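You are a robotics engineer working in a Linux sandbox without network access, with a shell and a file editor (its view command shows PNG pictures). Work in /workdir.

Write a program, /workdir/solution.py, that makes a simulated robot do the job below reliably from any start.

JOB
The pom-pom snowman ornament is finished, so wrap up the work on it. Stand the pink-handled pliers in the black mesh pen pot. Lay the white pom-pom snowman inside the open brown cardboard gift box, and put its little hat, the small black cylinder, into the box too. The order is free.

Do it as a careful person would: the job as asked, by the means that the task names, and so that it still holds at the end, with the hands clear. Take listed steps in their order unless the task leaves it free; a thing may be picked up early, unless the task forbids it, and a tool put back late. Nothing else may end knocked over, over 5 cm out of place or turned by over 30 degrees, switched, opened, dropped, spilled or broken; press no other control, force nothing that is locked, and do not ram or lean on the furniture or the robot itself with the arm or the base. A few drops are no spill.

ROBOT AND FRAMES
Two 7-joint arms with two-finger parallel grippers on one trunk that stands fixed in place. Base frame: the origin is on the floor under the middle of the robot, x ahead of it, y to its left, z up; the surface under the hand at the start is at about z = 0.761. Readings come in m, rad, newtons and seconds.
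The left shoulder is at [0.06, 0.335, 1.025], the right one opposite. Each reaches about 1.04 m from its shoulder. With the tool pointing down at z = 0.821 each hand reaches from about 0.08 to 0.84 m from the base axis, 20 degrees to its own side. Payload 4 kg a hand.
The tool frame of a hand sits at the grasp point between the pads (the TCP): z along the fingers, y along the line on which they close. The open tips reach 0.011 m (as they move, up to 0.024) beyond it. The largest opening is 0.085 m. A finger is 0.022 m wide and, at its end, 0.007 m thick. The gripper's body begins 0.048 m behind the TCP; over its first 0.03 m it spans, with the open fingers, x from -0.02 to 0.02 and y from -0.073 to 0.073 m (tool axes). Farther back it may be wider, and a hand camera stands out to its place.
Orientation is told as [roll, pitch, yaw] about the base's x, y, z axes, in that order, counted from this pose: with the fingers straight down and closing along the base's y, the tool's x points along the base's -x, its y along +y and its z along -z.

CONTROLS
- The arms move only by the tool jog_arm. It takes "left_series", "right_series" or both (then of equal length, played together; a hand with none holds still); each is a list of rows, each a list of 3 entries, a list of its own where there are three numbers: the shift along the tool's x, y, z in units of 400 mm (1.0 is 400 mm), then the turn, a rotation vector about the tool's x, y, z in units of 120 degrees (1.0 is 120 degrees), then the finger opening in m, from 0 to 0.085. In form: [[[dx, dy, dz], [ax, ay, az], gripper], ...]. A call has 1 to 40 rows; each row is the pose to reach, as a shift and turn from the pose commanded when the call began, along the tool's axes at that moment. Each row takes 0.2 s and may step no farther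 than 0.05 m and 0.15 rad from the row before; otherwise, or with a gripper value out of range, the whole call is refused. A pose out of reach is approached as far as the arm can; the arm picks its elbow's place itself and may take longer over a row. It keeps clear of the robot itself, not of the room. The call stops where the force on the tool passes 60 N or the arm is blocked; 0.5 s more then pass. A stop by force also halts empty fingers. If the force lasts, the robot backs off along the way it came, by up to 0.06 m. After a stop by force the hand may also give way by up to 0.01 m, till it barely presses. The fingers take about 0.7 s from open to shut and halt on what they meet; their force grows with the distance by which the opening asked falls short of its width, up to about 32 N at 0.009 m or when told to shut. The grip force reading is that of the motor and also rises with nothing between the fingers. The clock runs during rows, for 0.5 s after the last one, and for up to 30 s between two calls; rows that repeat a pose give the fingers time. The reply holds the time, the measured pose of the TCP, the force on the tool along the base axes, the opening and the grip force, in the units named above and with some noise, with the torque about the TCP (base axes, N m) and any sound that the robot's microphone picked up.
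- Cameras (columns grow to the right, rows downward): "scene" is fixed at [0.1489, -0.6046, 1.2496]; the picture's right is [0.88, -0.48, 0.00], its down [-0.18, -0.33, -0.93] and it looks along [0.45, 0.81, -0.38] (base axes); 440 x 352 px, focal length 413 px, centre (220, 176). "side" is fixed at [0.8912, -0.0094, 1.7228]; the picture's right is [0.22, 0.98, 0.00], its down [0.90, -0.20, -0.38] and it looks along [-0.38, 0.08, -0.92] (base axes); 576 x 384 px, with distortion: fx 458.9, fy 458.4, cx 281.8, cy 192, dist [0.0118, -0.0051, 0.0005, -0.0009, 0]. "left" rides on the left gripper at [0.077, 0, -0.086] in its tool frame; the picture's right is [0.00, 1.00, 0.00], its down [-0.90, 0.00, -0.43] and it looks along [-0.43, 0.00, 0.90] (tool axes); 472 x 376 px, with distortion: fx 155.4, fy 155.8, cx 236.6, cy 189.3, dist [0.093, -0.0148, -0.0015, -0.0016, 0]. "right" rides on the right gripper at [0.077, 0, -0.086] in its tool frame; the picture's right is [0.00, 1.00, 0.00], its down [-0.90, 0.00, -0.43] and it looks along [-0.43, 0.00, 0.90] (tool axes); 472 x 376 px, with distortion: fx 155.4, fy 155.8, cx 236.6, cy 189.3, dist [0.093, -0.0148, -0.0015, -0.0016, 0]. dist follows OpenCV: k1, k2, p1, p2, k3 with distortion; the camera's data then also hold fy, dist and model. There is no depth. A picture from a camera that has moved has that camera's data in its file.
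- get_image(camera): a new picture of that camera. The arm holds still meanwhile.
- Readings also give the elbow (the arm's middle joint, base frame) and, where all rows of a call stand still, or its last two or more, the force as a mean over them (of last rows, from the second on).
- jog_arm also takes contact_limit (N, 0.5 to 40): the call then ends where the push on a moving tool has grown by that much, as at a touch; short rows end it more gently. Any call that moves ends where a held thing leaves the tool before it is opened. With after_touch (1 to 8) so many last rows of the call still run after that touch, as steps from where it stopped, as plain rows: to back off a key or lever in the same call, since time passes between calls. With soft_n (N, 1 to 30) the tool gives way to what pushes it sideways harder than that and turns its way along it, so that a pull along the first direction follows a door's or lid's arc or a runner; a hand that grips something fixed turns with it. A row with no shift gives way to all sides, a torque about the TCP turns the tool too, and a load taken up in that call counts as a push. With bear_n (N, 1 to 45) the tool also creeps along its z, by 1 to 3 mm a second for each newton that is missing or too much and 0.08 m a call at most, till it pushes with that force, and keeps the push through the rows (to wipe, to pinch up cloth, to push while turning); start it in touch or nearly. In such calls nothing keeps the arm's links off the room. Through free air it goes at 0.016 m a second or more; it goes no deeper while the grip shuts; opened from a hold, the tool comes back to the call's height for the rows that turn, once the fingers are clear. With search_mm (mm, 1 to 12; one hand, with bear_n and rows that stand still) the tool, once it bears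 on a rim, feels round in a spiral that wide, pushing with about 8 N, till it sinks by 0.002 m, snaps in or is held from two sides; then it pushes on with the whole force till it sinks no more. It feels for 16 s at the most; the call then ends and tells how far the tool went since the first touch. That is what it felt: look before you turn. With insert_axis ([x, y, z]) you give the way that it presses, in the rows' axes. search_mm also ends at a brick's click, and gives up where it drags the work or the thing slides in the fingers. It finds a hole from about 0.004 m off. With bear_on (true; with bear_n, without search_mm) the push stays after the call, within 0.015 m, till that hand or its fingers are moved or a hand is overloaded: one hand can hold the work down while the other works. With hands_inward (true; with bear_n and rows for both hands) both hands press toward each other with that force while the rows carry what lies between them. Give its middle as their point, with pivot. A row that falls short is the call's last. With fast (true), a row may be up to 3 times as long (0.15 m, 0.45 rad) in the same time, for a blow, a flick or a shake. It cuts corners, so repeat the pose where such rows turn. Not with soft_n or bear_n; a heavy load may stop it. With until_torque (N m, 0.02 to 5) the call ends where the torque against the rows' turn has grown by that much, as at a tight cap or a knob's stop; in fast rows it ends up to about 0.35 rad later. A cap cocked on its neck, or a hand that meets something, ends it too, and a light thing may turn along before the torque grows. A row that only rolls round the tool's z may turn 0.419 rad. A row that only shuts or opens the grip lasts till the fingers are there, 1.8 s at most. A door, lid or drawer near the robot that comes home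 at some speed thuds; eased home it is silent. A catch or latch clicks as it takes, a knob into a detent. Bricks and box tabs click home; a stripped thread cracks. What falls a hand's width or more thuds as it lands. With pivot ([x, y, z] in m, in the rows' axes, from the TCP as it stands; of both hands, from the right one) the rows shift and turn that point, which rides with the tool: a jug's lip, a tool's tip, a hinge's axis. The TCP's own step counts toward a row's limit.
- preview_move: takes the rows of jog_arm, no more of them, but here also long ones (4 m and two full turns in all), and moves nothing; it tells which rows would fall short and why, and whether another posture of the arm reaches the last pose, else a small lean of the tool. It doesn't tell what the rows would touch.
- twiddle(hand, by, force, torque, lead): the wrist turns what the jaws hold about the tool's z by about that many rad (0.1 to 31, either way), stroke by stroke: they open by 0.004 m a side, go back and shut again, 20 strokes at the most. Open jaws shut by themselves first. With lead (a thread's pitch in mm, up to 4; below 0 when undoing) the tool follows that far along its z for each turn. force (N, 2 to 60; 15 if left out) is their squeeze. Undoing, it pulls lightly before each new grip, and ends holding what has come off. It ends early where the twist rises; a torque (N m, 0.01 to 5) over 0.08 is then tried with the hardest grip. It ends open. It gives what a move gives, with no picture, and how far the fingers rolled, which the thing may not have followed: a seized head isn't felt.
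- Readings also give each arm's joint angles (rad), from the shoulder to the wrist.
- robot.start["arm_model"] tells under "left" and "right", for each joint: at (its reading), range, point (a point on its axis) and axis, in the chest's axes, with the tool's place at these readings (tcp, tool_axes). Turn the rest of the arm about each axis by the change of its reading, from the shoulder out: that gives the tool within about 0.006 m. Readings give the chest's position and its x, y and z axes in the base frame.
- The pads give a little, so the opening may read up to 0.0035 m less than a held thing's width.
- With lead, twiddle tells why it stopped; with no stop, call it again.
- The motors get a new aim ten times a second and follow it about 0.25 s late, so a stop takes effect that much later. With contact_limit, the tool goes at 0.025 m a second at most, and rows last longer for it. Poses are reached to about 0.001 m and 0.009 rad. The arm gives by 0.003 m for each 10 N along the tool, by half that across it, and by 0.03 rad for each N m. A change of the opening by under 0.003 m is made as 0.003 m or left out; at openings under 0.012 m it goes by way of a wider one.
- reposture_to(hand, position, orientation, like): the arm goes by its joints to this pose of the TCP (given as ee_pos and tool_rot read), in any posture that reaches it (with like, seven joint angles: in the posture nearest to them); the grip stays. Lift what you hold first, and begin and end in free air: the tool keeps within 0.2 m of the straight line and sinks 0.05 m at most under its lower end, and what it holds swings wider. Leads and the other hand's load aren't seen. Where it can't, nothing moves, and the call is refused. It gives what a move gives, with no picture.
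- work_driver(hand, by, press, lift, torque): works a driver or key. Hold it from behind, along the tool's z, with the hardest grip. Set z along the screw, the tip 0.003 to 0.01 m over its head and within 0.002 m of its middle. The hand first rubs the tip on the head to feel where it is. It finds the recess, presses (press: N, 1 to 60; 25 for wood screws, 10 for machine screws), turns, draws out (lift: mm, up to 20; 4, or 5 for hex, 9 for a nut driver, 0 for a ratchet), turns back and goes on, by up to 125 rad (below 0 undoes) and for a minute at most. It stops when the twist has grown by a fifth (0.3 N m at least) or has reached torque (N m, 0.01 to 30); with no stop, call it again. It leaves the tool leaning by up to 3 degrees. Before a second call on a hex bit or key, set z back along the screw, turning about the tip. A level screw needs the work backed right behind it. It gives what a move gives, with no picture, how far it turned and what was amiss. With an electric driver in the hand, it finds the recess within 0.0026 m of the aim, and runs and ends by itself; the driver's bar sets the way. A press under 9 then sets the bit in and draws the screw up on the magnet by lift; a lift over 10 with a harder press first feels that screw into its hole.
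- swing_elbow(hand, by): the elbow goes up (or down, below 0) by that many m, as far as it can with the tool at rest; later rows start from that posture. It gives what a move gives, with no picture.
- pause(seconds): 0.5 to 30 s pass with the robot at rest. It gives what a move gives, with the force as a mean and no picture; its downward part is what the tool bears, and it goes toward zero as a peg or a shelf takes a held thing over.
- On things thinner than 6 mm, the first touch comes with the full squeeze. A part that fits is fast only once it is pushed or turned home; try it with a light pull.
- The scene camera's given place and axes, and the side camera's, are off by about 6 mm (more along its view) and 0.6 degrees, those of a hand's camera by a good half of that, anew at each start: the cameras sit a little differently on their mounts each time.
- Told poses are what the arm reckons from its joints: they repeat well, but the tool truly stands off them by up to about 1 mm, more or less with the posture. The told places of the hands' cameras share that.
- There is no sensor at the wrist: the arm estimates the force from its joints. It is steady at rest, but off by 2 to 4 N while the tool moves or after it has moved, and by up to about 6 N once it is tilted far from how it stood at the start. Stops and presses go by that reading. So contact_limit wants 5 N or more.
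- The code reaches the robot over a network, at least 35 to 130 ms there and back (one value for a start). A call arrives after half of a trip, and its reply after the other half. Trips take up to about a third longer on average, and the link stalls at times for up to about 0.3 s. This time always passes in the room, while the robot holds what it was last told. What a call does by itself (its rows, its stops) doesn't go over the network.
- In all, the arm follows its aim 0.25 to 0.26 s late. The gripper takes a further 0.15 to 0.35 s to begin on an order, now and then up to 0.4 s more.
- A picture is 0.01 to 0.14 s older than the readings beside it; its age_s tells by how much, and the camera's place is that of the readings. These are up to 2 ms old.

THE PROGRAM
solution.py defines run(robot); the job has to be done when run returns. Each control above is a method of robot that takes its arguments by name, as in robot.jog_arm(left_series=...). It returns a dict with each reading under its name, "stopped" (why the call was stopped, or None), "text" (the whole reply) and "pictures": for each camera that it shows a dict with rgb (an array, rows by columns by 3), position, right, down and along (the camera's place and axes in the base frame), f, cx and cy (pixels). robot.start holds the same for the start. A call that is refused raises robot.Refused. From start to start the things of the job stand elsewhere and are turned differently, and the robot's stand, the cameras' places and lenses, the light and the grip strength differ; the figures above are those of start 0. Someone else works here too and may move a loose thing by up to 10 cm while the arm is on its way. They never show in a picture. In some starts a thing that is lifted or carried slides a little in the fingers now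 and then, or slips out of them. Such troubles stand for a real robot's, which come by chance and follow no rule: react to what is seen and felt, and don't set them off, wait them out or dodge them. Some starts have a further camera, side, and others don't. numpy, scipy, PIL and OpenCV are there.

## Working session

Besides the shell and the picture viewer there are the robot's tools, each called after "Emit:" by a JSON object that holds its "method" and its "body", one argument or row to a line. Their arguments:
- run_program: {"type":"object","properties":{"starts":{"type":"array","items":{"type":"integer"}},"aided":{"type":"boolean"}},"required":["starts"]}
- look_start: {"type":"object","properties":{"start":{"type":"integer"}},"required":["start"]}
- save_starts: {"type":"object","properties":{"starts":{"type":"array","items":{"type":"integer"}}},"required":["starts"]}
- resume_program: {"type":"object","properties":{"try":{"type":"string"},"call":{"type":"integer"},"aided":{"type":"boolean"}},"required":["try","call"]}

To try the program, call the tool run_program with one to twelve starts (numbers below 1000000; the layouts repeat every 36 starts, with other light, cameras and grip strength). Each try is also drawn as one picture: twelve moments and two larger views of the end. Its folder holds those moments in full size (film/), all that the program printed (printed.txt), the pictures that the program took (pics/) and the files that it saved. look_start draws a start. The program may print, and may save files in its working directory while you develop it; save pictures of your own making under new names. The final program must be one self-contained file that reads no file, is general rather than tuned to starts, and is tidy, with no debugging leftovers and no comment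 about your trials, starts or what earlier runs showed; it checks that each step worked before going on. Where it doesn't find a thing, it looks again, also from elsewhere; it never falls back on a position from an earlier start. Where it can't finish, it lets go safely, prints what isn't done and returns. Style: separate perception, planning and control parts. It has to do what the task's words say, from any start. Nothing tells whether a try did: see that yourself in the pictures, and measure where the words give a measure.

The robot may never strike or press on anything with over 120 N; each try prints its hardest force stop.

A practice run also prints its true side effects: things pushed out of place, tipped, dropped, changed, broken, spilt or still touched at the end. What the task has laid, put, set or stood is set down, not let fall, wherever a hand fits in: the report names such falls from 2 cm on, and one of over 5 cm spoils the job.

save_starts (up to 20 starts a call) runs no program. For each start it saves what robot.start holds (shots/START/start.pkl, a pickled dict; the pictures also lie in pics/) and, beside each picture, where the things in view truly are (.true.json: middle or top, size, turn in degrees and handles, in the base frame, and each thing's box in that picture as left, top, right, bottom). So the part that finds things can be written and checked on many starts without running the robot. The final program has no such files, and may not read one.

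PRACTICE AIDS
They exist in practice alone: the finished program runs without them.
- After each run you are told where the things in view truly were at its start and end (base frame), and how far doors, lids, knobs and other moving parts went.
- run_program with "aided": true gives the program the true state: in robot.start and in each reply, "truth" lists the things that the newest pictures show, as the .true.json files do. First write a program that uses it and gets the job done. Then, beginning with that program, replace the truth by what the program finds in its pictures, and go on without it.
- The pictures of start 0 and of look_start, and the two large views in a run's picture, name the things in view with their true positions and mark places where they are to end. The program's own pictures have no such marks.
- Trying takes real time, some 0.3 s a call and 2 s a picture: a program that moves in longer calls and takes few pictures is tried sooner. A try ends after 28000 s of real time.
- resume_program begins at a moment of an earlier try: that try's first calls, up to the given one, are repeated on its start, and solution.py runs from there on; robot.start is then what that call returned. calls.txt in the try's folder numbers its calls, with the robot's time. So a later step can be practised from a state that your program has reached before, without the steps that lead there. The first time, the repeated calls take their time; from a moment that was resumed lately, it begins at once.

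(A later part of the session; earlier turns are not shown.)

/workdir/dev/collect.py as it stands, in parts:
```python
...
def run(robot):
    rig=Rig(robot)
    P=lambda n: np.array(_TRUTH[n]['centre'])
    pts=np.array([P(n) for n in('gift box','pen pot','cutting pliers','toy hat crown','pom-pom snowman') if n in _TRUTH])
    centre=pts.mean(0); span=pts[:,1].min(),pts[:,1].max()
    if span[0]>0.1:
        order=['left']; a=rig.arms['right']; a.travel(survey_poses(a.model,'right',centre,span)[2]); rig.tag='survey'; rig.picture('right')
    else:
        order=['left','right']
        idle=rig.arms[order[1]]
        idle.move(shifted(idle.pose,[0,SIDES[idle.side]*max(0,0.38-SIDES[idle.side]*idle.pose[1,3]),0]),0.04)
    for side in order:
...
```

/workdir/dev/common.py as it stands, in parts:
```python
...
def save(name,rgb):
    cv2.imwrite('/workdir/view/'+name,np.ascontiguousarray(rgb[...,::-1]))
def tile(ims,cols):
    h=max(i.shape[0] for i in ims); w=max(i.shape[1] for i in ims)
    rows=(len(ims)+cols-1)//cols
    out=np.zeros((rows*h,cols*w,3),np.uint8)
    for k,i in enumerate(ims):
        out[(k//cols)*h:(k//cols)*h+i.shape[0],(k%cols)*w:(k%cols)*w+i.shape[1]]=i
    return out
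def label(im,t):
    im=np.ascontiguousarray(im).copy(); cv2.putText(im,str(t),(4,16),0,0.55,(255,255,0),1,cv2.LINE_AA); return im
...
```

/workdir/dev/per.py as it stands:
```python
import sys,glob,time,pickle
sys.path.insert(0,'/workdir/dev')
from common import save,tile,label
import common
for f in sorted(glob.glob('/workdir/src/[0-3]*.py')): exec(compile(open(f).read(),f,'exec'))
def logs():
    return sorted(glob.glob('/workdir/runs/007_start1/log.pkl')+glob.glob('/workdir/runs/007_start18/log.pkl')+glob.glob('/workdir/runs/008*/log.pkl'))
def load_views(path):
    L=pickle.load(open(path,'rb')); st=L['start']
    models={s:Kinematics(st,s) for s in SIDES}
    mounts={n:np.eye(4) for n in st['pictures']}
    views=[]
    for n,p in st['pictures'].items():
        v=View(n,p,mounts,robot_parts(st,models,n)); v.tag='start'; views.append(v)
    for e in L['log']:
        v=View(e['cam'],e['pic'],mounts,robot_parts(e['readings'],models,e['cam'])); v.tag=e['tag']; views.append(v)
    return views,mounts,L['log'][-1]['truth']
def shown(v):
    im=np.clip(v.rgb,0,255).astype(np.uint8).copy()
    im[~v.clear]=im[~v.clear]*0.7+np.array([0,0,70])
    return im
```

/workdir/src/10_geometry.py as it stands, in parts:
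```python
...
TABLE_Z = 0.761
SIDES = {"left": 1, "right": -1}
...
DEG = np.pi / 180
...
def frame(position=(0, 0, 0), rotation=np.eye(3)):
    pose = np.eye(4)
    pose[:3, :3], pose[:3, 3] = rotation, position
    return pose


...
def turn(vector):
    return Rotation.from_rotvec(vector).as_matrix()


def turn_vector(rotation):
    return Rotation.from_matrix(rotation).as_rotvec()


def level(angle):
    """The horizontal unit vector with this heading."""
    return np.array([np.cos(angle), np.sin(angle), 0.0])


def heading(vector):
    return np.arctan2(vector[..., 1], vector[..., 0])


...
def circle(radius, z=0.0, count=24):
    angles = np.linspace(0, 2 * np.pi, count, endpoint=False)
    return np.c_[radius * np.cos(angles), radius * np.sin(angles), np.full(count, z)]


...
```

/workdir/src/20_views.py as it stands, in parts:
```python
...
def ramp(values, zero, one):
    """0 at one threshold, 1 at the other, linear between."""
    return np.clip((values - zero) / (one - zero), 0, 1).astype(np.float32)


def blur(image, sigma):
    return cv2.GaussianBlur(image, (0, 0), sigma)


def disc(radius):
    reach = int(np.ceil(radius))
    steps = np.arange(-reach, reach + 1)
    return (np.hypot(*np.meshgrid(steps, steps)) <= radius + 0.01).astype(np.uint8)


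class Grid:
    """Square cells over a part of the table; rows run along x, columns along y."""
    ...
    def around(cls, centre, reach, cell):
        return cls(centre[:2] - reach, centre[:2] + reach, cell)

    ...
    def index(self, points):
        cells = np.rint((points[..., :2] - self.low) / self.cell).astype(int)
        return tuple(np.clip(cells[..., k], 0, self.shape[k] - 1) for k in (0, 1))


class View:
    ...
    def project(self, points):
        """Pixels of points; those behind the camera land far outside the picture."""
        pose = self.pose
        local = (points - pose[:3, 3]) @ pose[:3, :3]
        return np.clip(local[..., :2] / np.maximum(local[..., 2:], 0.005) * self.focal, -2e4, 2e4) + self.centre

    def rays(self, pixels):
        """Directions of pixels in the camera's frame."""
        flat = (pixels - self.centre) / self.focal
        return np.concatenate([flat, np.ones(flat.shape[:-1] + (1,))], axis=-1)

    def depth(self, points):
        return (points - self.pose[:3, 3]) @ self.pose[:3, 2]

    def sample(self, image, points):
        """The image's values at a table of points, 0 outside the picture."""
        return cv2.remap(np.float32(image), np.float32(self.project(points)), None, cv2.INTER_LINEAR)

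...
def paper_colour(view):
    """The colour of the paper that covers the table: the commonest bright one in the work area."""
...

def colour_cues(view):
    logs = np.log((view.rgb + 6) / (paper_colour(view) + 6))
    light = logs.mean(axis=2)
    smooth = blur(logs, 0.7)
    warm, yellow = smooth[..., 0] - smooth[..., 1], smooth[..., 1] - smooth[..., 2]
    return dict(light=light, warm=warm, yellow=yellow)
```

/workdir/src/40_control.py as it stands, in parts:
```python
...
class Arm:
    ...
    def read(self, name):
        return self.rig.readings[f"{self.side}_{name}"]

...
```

View /workdir/view/a.png

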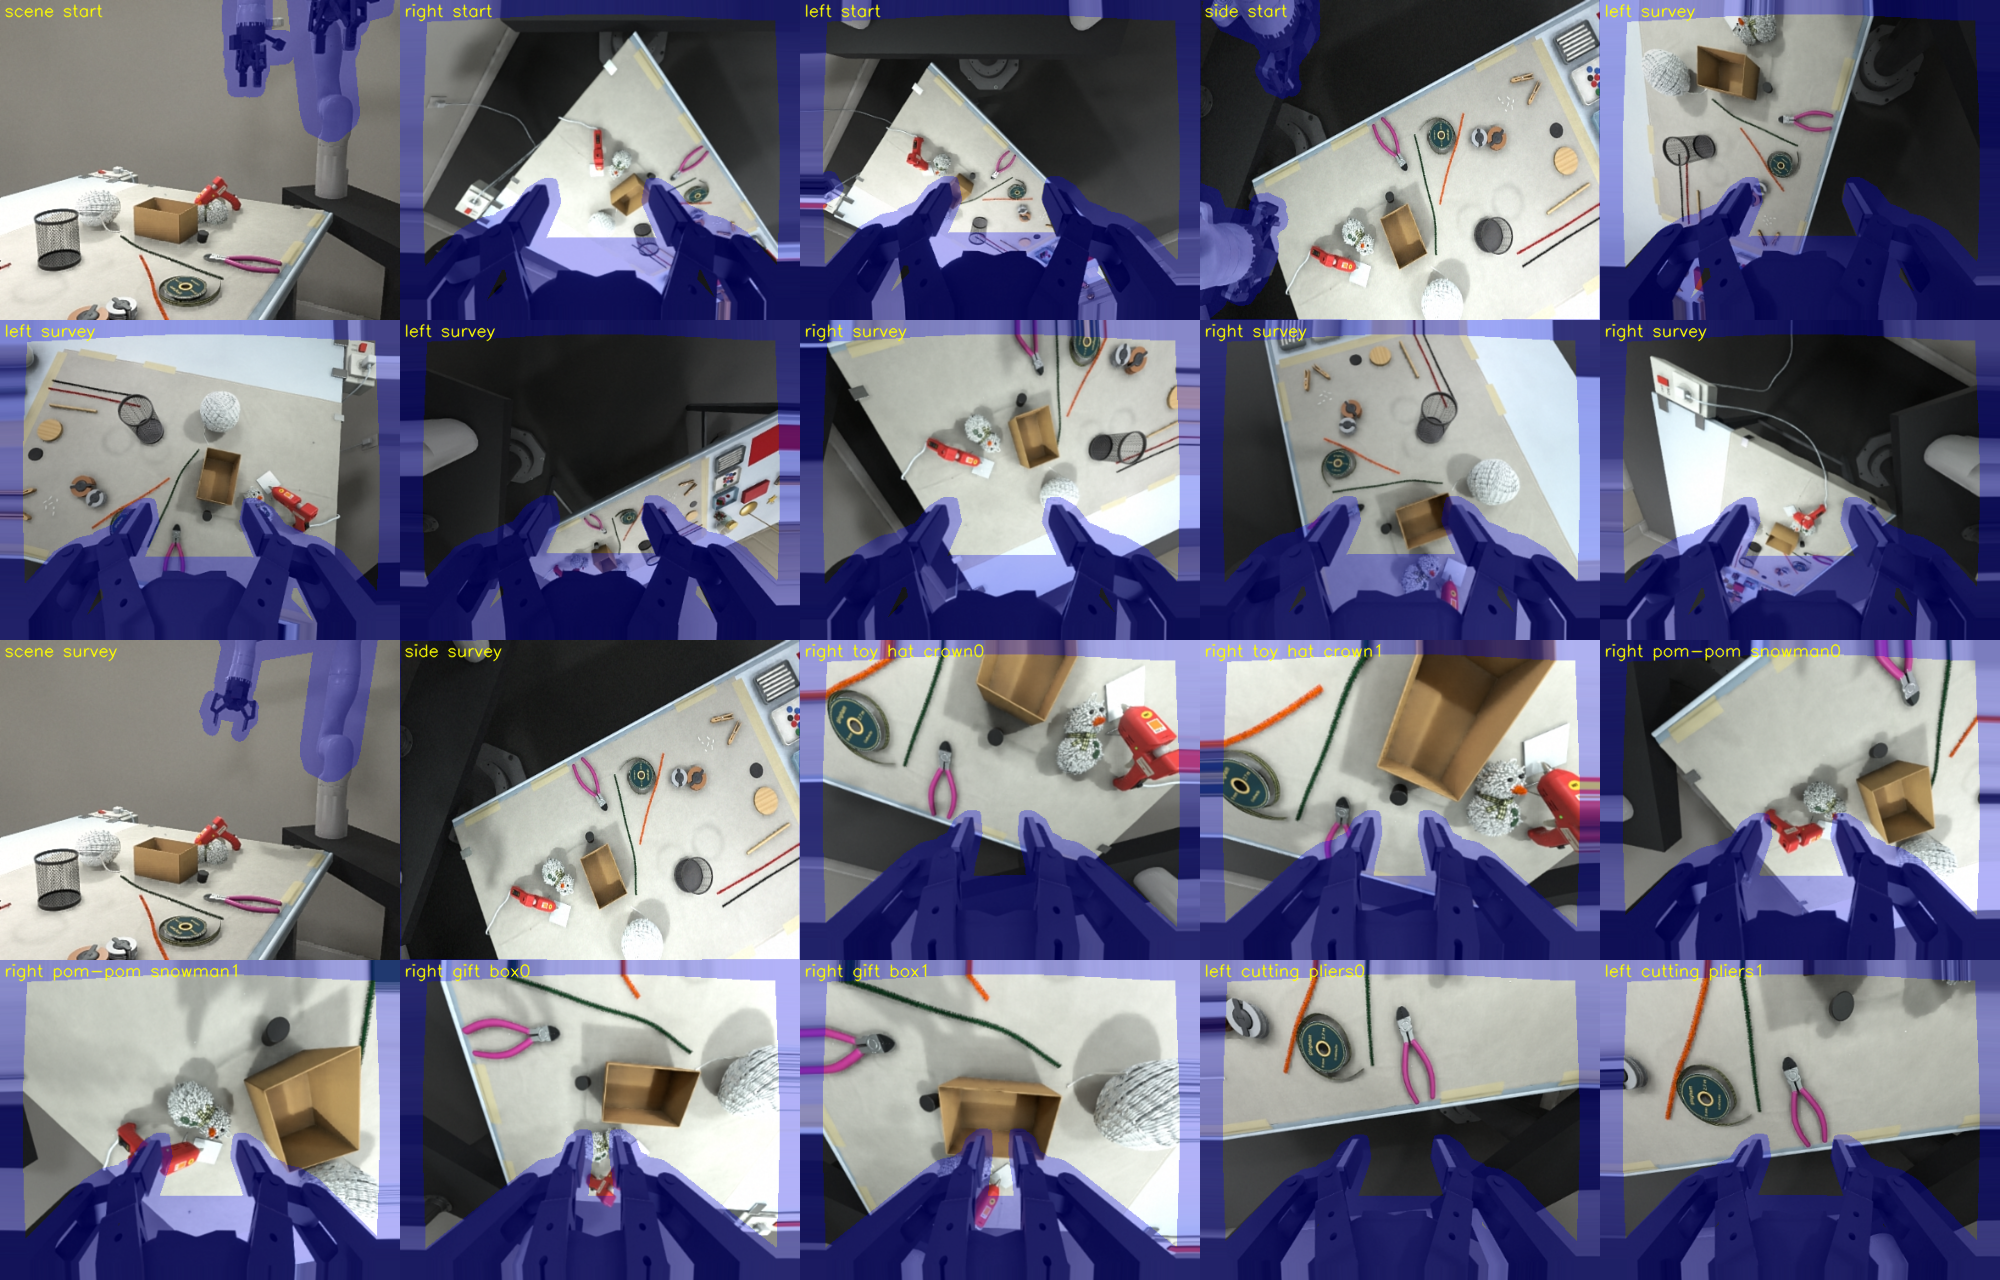

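```bash
cd /workdir && cat > src/21_calibration.py <<'E'


def flat_picture(view, grid):
    """The view laid flat on the table, its contrast evened out, and where that is sharp and unhidden."""
    plane = grid.plane(TABLE_Z)
    offsets = plane - view.pose[:3, 3]
    pixel_size = np.maximum(view.depth(plane), 0) ** 2 / view.focal[0] / np.sqrt(
        -offsets[..., 2] * np.maximum(view.depth(plane), 0.01))
    usable = (view.sample(view.clear, plane) > 0.99) & (pixel_size < 0.0045)
    light = blur(view.sample(view.cues["light"], plane), 0.002 / grid.cell)
    detail = light - blur(light, 0.008 / grid.cell)
    return np.uint8(np.clip(128 + 350 * detail, 0, 255)), cv2.erode(np.uint8(usable), disc(10))


def match_views(views):
    """Pairs of rays that meet at the same mark on the table: (first view, second view, rays, rays)."""
    grid = Grid(*WORK_AREA, 0.0015)
    flats = [flat_picture(view, grid) for view in views]
    flow = dict(winSize=(21, 21), maxLevel=1)
    matches = []
    for i, j in itertools.combinations(range(len(views)), 2):
        (first, first_usable), (second, second_usable) = flats[i], flats[j]
        marks = cv2.goodFeaturesToTrack(first, 120, 0.02, 10, mask=first_usable & second_usable, blockSize=9)
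        if marks is None:
            continue
        moved = cv2.calcOpticalFlowPyrLK(first, second, marks, None, **flow)[0]
        back = cv2.calcOpticalFlowPyrLK(second, first, moved, None, **flow)[0]
        marks, moved, back = marks[:, 0], moved[:, 0], back[:, 0]
        good = (np.linalg.norm(back - marks, axis=1) < 0.5) & (np.linalg.norm(moved - marks, axis=1) < 20)
        for k in np.flatnonzero(good):
            patches = [cv2.getRectSubPix(image, (21, 21), place[k].tolist())
                       for image, place in ((first, marks), (second, moved))]
            good[k] = cv2.matchTemplate(*patches, cv2.TM_CCOEFF_NORMED)[0, 0] > 0.8
        if good.any():
            places = [np.c_[grid.low + cells[good, ::-1] * grid.cell, np.full(good.sum(), TABLE_Z)]
                      for cells in (marks, moved)]
            matches.append((views[i], views[j], *(view.rays(view.project(points)) for view, points
                                                  in zip((views[i], views[j]), places))))
    return matches


def calibrate(views, mounts):
    """Corrects how the cameras sit on their mounts, so that their views of the table agree."""
    matches = match_views(views)
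    if not matches:
        return
    names = list(mounts)
    spread = np.array([[0.003] * 3 + [0.4 * DEG] * 3 if name in SIDES else
                       [0.006, 0.006, 0.012] + [0.7 * DEG] * 3 for name in names])

    def on_table(view, rays):
        pose = view.pose
        directions = rays @ pose[:3, :3].T
        slopes = directions[:, :2] / -directions[:, 2:]
        return pose[:2, 3] + slopes * (pose[2, 3] - TABLE_Z - MARK_HEIGHT), slopes

    def misfits(values, tolerance):
        for name, step in zip(names, values.reshape(-1, 6) * spread):
            mounts[name] = frame(step[:3], turn(step[3:]))
        errors = []
        for first, second, first_rays, second_rays in matches:
            (a, slope_a), (b, slope_b) = on_table(first, first_rays), on_table(second, second_rays)
            parallax = slope_a - slope_b
            amount = np.linalg.norm(parallax, axis=1)
            along = parallax / np.maximum(amount, 1e-6)[:, None]
            across = (a - b)[:, 0] * along[:, 1] - (a - b)[:, 1] * along[:, 0]
            errors += [across / tolerance, np.sum((a - b) * along, axis=1) / np.hypot(tolerance, 0.002 * amount)]
        errors = np.concatenate(errors)
        return np.r_[np.sign(errors) * np.sqrt(np.log1p(errors ** 2)), values]

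    values = np.zeros(6 * len(names))
    for tolerance in (0.005, 0.002, 0.001):
        values = optimize.least_squares(misfits, values, args=(tolerance,), max_nfev=12).x
    misfits(values, tolerance)
MARK_HEIGHT=0.002
E
cat > /tmp/a.py <<'E'
exec(open('/workdir/dev/per.py').read())
for path in logs():
    views,mounts,T=load_views(path)
    sv=[v for v in views if v.tag in('start','survey')]
    t=time.time(); n=sum(len(m[2]) for m in match_views(sv)); calibrate(sv,mounts); dt=time.time()-t
    A={k:np.r_[m[:3,3]*1e3,turn_vector(m[:3,:3])/DEG] for k,m in mounts.items()}
    calibrate(views,mounts)
    B={k:np.r_[m[:3,3]*1e3,turn_vector(m[:3,:3])/DEG] for k,m in mounts.items()}
    np.set_printoptions(precision=1,suppress=True,linewidth=200)
    print(path[14:-8],n,'%.1fs'%dt)
    for k in ('left','right','side'):
        if k in A: print('  ',k,A[k],B[k])
E
python3 /tmp/a.py
```

```text
007_start1 1165 4.2s
   left [ 1.6  3.2  3.1  0.1 -0.5  0.1] [ 2.   1.7  1.2 -0.2 -0.5  0.1]
   right [ 4.7  1.8 -2.8  0.4  0.2 -0.2] [ 4.   0.6 -5.1  0.3  0.2 -0.2]
   side [-5.  -3.5  5.1 -0.   0.2 -0.5] [-0.2 -3.3  5.3 -0.   0.  -0.4]
007_start18 727 3.9s
   left [-3.9 -1.3 10.   0.2  0.5  0.2] [-2.5 -1.6  3.5  0.   0.5  0.1]
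   right [ 8.2 -4.   1.6 -0.8 -0.6  0.3] [ 0.6  1.6 -1.5 -0.2  0.   0.2]
   side [ 0.3  3.5  2.7  0.1 -0.1 -0.2] [ 3.3 -2.   3.9  0.1 -0.2 -0.4]
008_start13 750 3.6s
   left [ 2.8  2.8 -4.   0.1 -0.   0.2] [ 1.8  2.1 -4.  -0.   0.1  0.2]
   right [ 1.6 -3.3 -8.  -0.3 -0.  -0.2] [ 1.8 -3.  -8.6 -0.3 -0.1 -0.3]
   side [-0.9  1.5  0.2 -0.1  0.3  0.2] [0.1 5.2 1.7 0.1 0.2 0.2]
008_start22 734 4.0s
   left [-1.   2.6 -3.6  0.3  0.2 -0. ] [-0.8  2.5 -5.8  0.3  0.2 -0. ]
   right [ 2.   4.2  9.   0.2 -0.2 -0.3] [ 1.8  2.9  6.  -0.  -0.2 -0.3]
   side [-3.1  0.6  1.2 -0.1  0.2 -0. ] [-5.   1.  -2.4 -0.1  0.3 -0.1]
008_start33 921 4.4s
   left [ 1.3  0.1 -1.3  0.2 -0.1  0.1] [ 2.3 -1.1 -0.   0.1 -0.2  0.1]
   right [-0.5  3.9 -1.   0.2  0.2 -0.3] [-1.5  3.4 -0.8  0.1  0.3 -0.2]
   side [10.6  1.8  1.3 -0.1 -0.2  0. ] [ 8.1  2.6  2.3 -0.1 -0.1  0.1]
008_start35 556 3.5s
   left [ 1.4 -1.3  2.7  0.5 -0.2 -0.1] [ 0.2 -4.8  2.5  0.  -0.   0.4]
   right [-4.  -3.4 -2.4  0.3 -0.1  0. ] [-1.8 -4.8 -2.9  0.2 -0.3 -0.2]
   side [  1.1 -13.6  -6.   -0.6   0.1  -0.1] [ 0.5 -3.6  0.  -0.1  0.   0.1]
008_start40 834 4.4s
   left [ 0.3  4.1  1.5  0.1  0.3 -0.1] [ 1.   2.4 -0.4 -0.1  0.2 -0.1]
   right [ 6.3 -5.7 -1.2 -0.3 -0.5  0.1] [ 1.3 -5.3 -2.6 -0.2 -0.   0.1]
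   side [-9.7  8.5  4.4  0.2  0.7  0.3] [-3.8  4.7  2.2  0.1  0.4  0.3]
008_start46 799 4.0s
   left [ 0.9  0.2  9.1  0.1  0.2 -0.4] [-0.7  0.9  8.6  0.2  0.4 -0.2]
   right [ 5.8 -2.2 -2.  -0.4 -0.3 -0.3] [ 2.8 -0.9 -0.8 -0.2 -0.  -0.2]
   side [-6.2  0.4 -3.9  0.   0.5 -0.4] [-1.4 -2.4 -5.2 -0.1  0.2 -0.4]
008_start50 826 4.2s
   left [ 0.5  0.2 10.5  0.   0.1 -0.3] [-0.6 -2.1  6.4 -0.4  0.4 -0.2]
   right [ 6.2  4.1  5.   0.3  0.1 -0.3] [ 3.4  0.7 -1.9 -0.1  0.4 -0.2]
   side [-3.9 -5.4  3.3 -0.4  0.5 -0.3] [-0.4  1.5  1.5  0.1  0.3 -0.3]
008_start56 804 3.7s
   left [ 1.8  1.4  0.2  0.1  0.4 -0. ] [ 3.6  1.6 -0.1  0.2  0.3 -0.2]
   right [ 4.2 -0.4 12.9 -0.3 -0.2  0.4] [ 2.7 -1.  12.1 -0.4 -0.1  0.3]
   side [3.1 9.1 6.  0.6 0.1 0.4] [1.1 8.5 5.3 0.6 0.2 0.2]
008_start62 1111 4.1s
   left [ 4.5  3.2  0.8 -0.2 -0.  -0.4] [ 3.8  4.7  0.2 -0.   0.1 -0.3]
   right [ 5.9  3.2  7.4 -0.1 -0.1  0. ] [ 6.   2.3  5.9 -0.2 -0.1  0. ]
   side [ 0.1 -1.6  2.7 -0.2  0.2 -0.4] [ 0.2  1.7  1.  -0.   0.2 -0.3]
008_start70 971 4.3s
   left [ 2.9  0.2  4.7  0.   0.2 -0.3] [ 1.3  1.   4.2  0.1  0.4 -0.3]
   right [ 4.1  1.8 -2.6  0.1 -0.1  0.2] [ 2.7  0.7 -4.  -0.   0.   0.2]
   side [ 3.  -7.4 -0.4 -0.2  0.1 -0.3] [-1.3 -6.8 -0.8 -0.2  0.4 -0.4]
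```

```bash
cd /workdir && python3 - <<'E'
import re
s=open('src/20_views.py').read()
i=s.index('def colour_cues')
s=s[:i]+'''def colour_cues(view):
    """Maps from 0 to 1 that tell how much each pixel looks like each material."""
    rgb = view.rgb
    logs = np.log((rgb + 6) / (paper_colour(view) + 6))
    light = logs.mean(axis=2)
    smooth = blur(logs, 0.7)
    warm, yellow = smooth[..., 0] - smooth[..., 1], smooth[..., 1] - smooth[..., 2]
    grey = ramp(np.hypot(warm, yellow), 0.40, 0.22)
    fine = blur(light, 0.6)
    ridges = np.minimum(blur(fine - cv2.morphologyEx(fine, cv2.MORPH_OPEN, disc(2.5)), 2.0),
                        blur(cv2.morphologyEx(fine, cv2.MORPH_CLOSE, disc(2.5)) - fine, 2.0))
    return dict(
        light=light, warm=warm, yellow=yellow, ridges=ridges,
        brown=ramp(yellow, 0.14, 0.30) * ramp(warm, 0.06, 0.16) * ramp(warm - yellow, 0.25, 0.10)
        * ramp(warm, 0.70, 0.55),
        pink=ramp(warm, 0.15, 0.50) * ramp(-yellow / np.maximum(warm, 0.1), 0.15, 0.35),
        red=ramp(warm, 0.35, 0.70) * ramp(np.abs(yellow) / np.maximum(warm, 0.1), 0.40, 0.25),
        black=ramp(light, -0.55, -1.05) * grey,
        fluffy=ramp(ridges, 0.015, 0.05) * grey,
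    )
'''
open('src/20_views.py','w').write(s)
E
cat > /tmp/a.py <<'E'
exec(open('/workdir/dev/per.py').read())
rows=[]
for path,ks in (('runs/008_start50/log.pkl',(0,5,14)),('runs/008_start35/log.pkl',(3,9,13)),('runs/008_start62/log.pkl',(3,13))):
    views,mounts,T=load_views(path)
    for k in ks:
        v=views[k]; c=v.cues
        p=v.project(np.array(T['pom-pom snowman']['centre'])*.5+.5*np.array(T['gift box']['centre']))
        def crop(im): return cv2.resize(cv2.getRectSubPix(np.ascontiguousarray(im),(200,150),p.tolist()),(320,240))
        a=np.dstack([c['red']+c['pink'],c['brown'],c['pink']+c['black']*.7]).clip(0,1)*255
        rows+=[label(crop(shown(v)),v.name+v.tag),crop(np.uint8(a)),crop(np.uint8(np.dstack([c['fluffy']]*3)*255))]
save('a.png',tile(rows,6))
E
python3 /tmp/a.py
```

```text
(no output)
```

View /workdir/view/a.png

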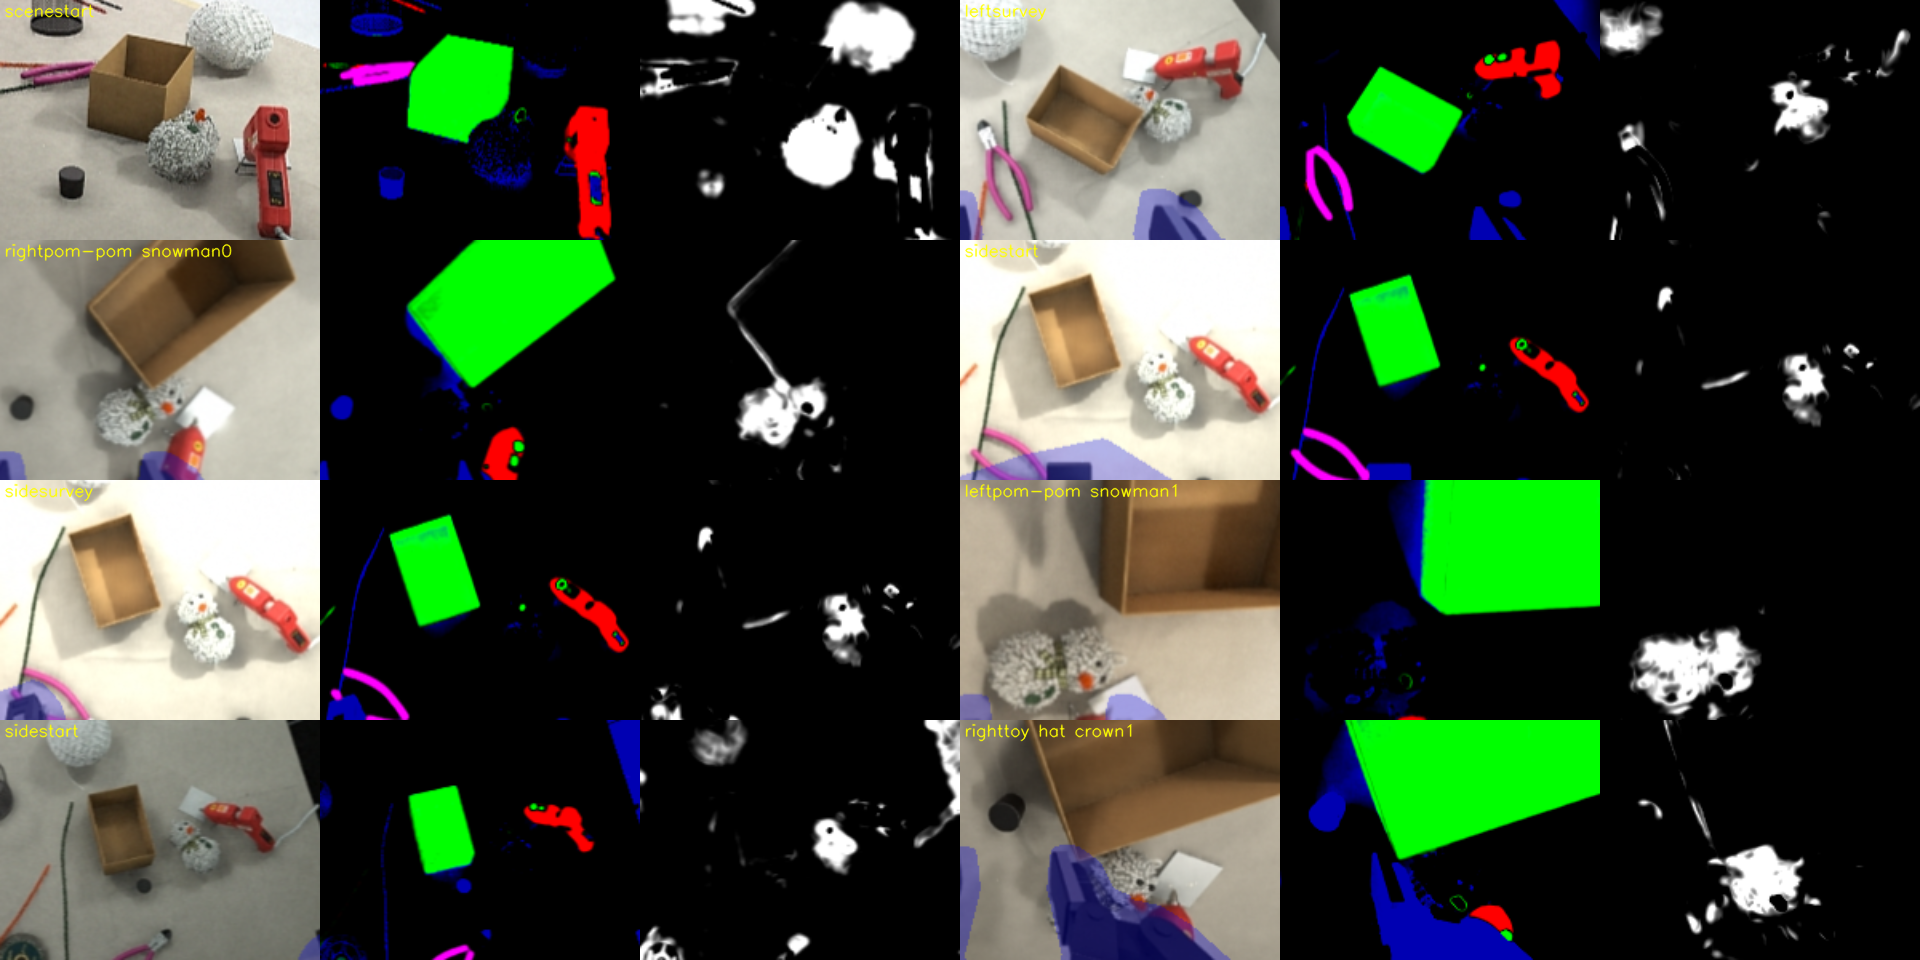

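```bash
cd /workdir && cat > /tmp/a.py <<'E'
exec(open('/workdir/dev/per.py').read())
ims=[]
for path in ('runs/008_start62/log.pkl','runs/008_start46/log.pkl','runs/008_start40/log.pkl'):
    views,mounts,T=load_views(path); calibrate(views,mounts)
    v=[v for v in views if v.tag=='cutting pliers1'][0]
    print(T['cutting pliers'],T.get('pliers handle'))
    c=np.array(T['cutting pliers']['centre']); 
    g=Grid.around(c,0.1,0.0005); E=v.sample(v.cues['pink'],g.plane(0.767)); P=g.xy[E>0.5]
    m=P.mean(0); u=np.linalg.svd(P-m,full_matrices=False)[2][0]
    yaw=[x for k,x in T['cutting pliers'].items() if 'turn' in k or 'yaw' in k][0]*DEG
    if u@level(yaw)[:2]<0: u=-u
    print('pink centroid - truth (own axes)',(m-c[:2])@u,(m-c[:2])@[-u[1],u[0]],'yaw',heading(u)/DEG,yaw/DEG)
    a=np.arange(-0.07,0.11,0.00015); b=np.arange(-0.035,0.035,0.00015)
    X=np.r_[m,0.767]+a[None,:,None]*np.r_[u,0]+b[:,None,None]*np.array([u[1],-u[0],0])
    im=np.uint8(v.sample(v.rgb,X).clip(0,255)); o=im.copy()
    for k in range(-7,11):
        x=int((k*0.01+0.07)/0.00015); cv2.line(o,(x,0),(x,999),(0,0,255) if k==0 else (0,160,255),1)
    for k in range(-3,4):
        y=int((k*0.01+0.035)/0.00015); cv2.line(o,(0,y),(1999,y),(0,0,255) if k==0 else (0,160,255),1)
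    ims.append(cv2.addWeighted(im,.6,o,.4,0))
    Q=np.c_[(P-m)@u,np.abs((P-m)@[-u[1],u[0]])]
    print([(int(x*1e3),round(Q[abs(Q[:,0]-x)<0.001,1].min()*1e3,1),round(Q[abs(Q[:,0]-x)<0.001,1].max()*1e3,1)) for x in np.arange(-0.06,0.06,0.01) if (abs(Q[:,0]-x)<0.001).any()].__repr__().replace('np.float64',''),Q[:,0].min(),Q[:,0].max())
    v=[v for v in views if v.tag=='pen pot0'][0]; pc=np.array(T['pen pot']['centre'])
    im=shown(v); big=cv2.resize(im,None,fx=3,fy=3,interpolation=cv2.INTER_CUBIC)
    for z,r in ((0.859,0.04),(0.761,0.04)):
        for p in v.project(circle(r,z,16)+[pc[0],pc[1],0]): cv2.circle(big,np.int32((p+.5)*3-.5).tolist(),2,(255,0,0),-1)
    ims.append(cv2.getRectSubPix(big,(500,467),(v.project(pc)*3).tolist()))
save('a.png',np.vstack([np.hstack(ims[i:i+2]) for i in (0,2,4)]))
E
python3 /tmp/a.py
```

```text
{'name': 'cutting pliers', 'centre': [0.53, -0.031, 0.766], 'size': [0.157, 0.04, 0.013], 'yaw': -62.0, 'tilt': 0, 'foot_top_z': [0.759, 0.773]} {'name': 'pliers handle', 'centre': [0.512, -0.043, 0.766], 'handles': [[0.487, -0.019, 0.766]], 'moves': 'turns', 'axis': [0.0, 0.0, 1.0], 'pivot': [0.547, -0.083, 0.766], 'now': -0.0, 'shut_open': [0.0, 38.0]}
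pink centroid - truth (own axes) -0.02040117822925302 -0.008995334030612943 yaw -60.67031154663107 -62.0
[(-49, (10.2), (21.8)), (-39, (11.1), (24.6)), (-29, (13.6), (26.4)), (-19, (15.4), (27.9)), (-9, (16.4), (28.2)), (0, (16.0), (28.1)), (10, (14.6), (26.5)), (20, (11.5), (23.8)), (30, (7.6), (20.5)), (40, (3.7), (16.5)), (50, (0.0), (12.3))] -0.05465134210075571 0.0525954360332261
{'name': 'cutting pliers', 'centre': [0.674, 0.15, 0.766], 'size': [0.157, 0.04, 0.013], 'yaw': -66.0, 'tilt': 0, 'foot_top_z': [0.759, 0.773]} {'name': 'pliers handle', 'centre': [0.655, 0.14, 0.766], 'handles': [[0.632, 0.166, 0.766]], 'moves': 'turns', 'axis': [0.0, 0.0, 1.0], 'pivot': [0.687, 0.097, 0.766], 'now': 0.0, 'shut_open': [0.0, 38.0]}
pink centroid - truth (own axes) -0.02088951645107069 -0.009238113250576038 yaw -66.17261642191775 -66.0
[(-49, (11.4), (21.6)), (-39, (12.7), (23.8)), (-29, (14.7), (26.1)), (-19, (16.0), (27.5)), (-9, (16.6), (28.1)), (0, (15.9), (27.7)), (10, (14.5), (26.2)), (20, (11.5), (23.3)), (30, (8.1), (19.7)), (40, (3.5), (15.9)), (50, (0.1), (11.1))] -0.05492465866796583 0.051861558563020146
{'name': 'cutting pliers', 'centre': [0.466, 0.049, 0.766], 'size': [0.157, 0.04, 0.013], 'yaw': 48.0, 'tilt': 0, 'foot_top_z': [0.759, 0.773]} {'name': 'pliers handle', 'centre': [0.483, 0.035, 0.766], 'handles': [[0.469, 0.004, 0.766]], 'moves': 'turns', 'axis': [0.0, 0.0, 1.0], 'pivot': [0.509, 0.082, 0.766], 'now': -0.0, 'shut_open': [0.0, 38.0]}
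pink centroid - truth (own axes) -0.02086254198988567 -0.01057841315396806 yaw 47.350878732090266 48.0
[(-49, (11.3), (21.2)), (-39, (12.4), (23.8)), (-29, (14.4), (25.9)), (-19, (15.8), (27.4)), (-9, (16.8), (28.2)), (0, (16.4), (27.8)), (10, (14.5), (26.2)), (20, (11.7), (23.7)), (30, (8.1), (20.2)), (40, (3.7), (16.0)), (50, (0.1), (11.5))] -0.05464719049287625 0.05195944987627317
```

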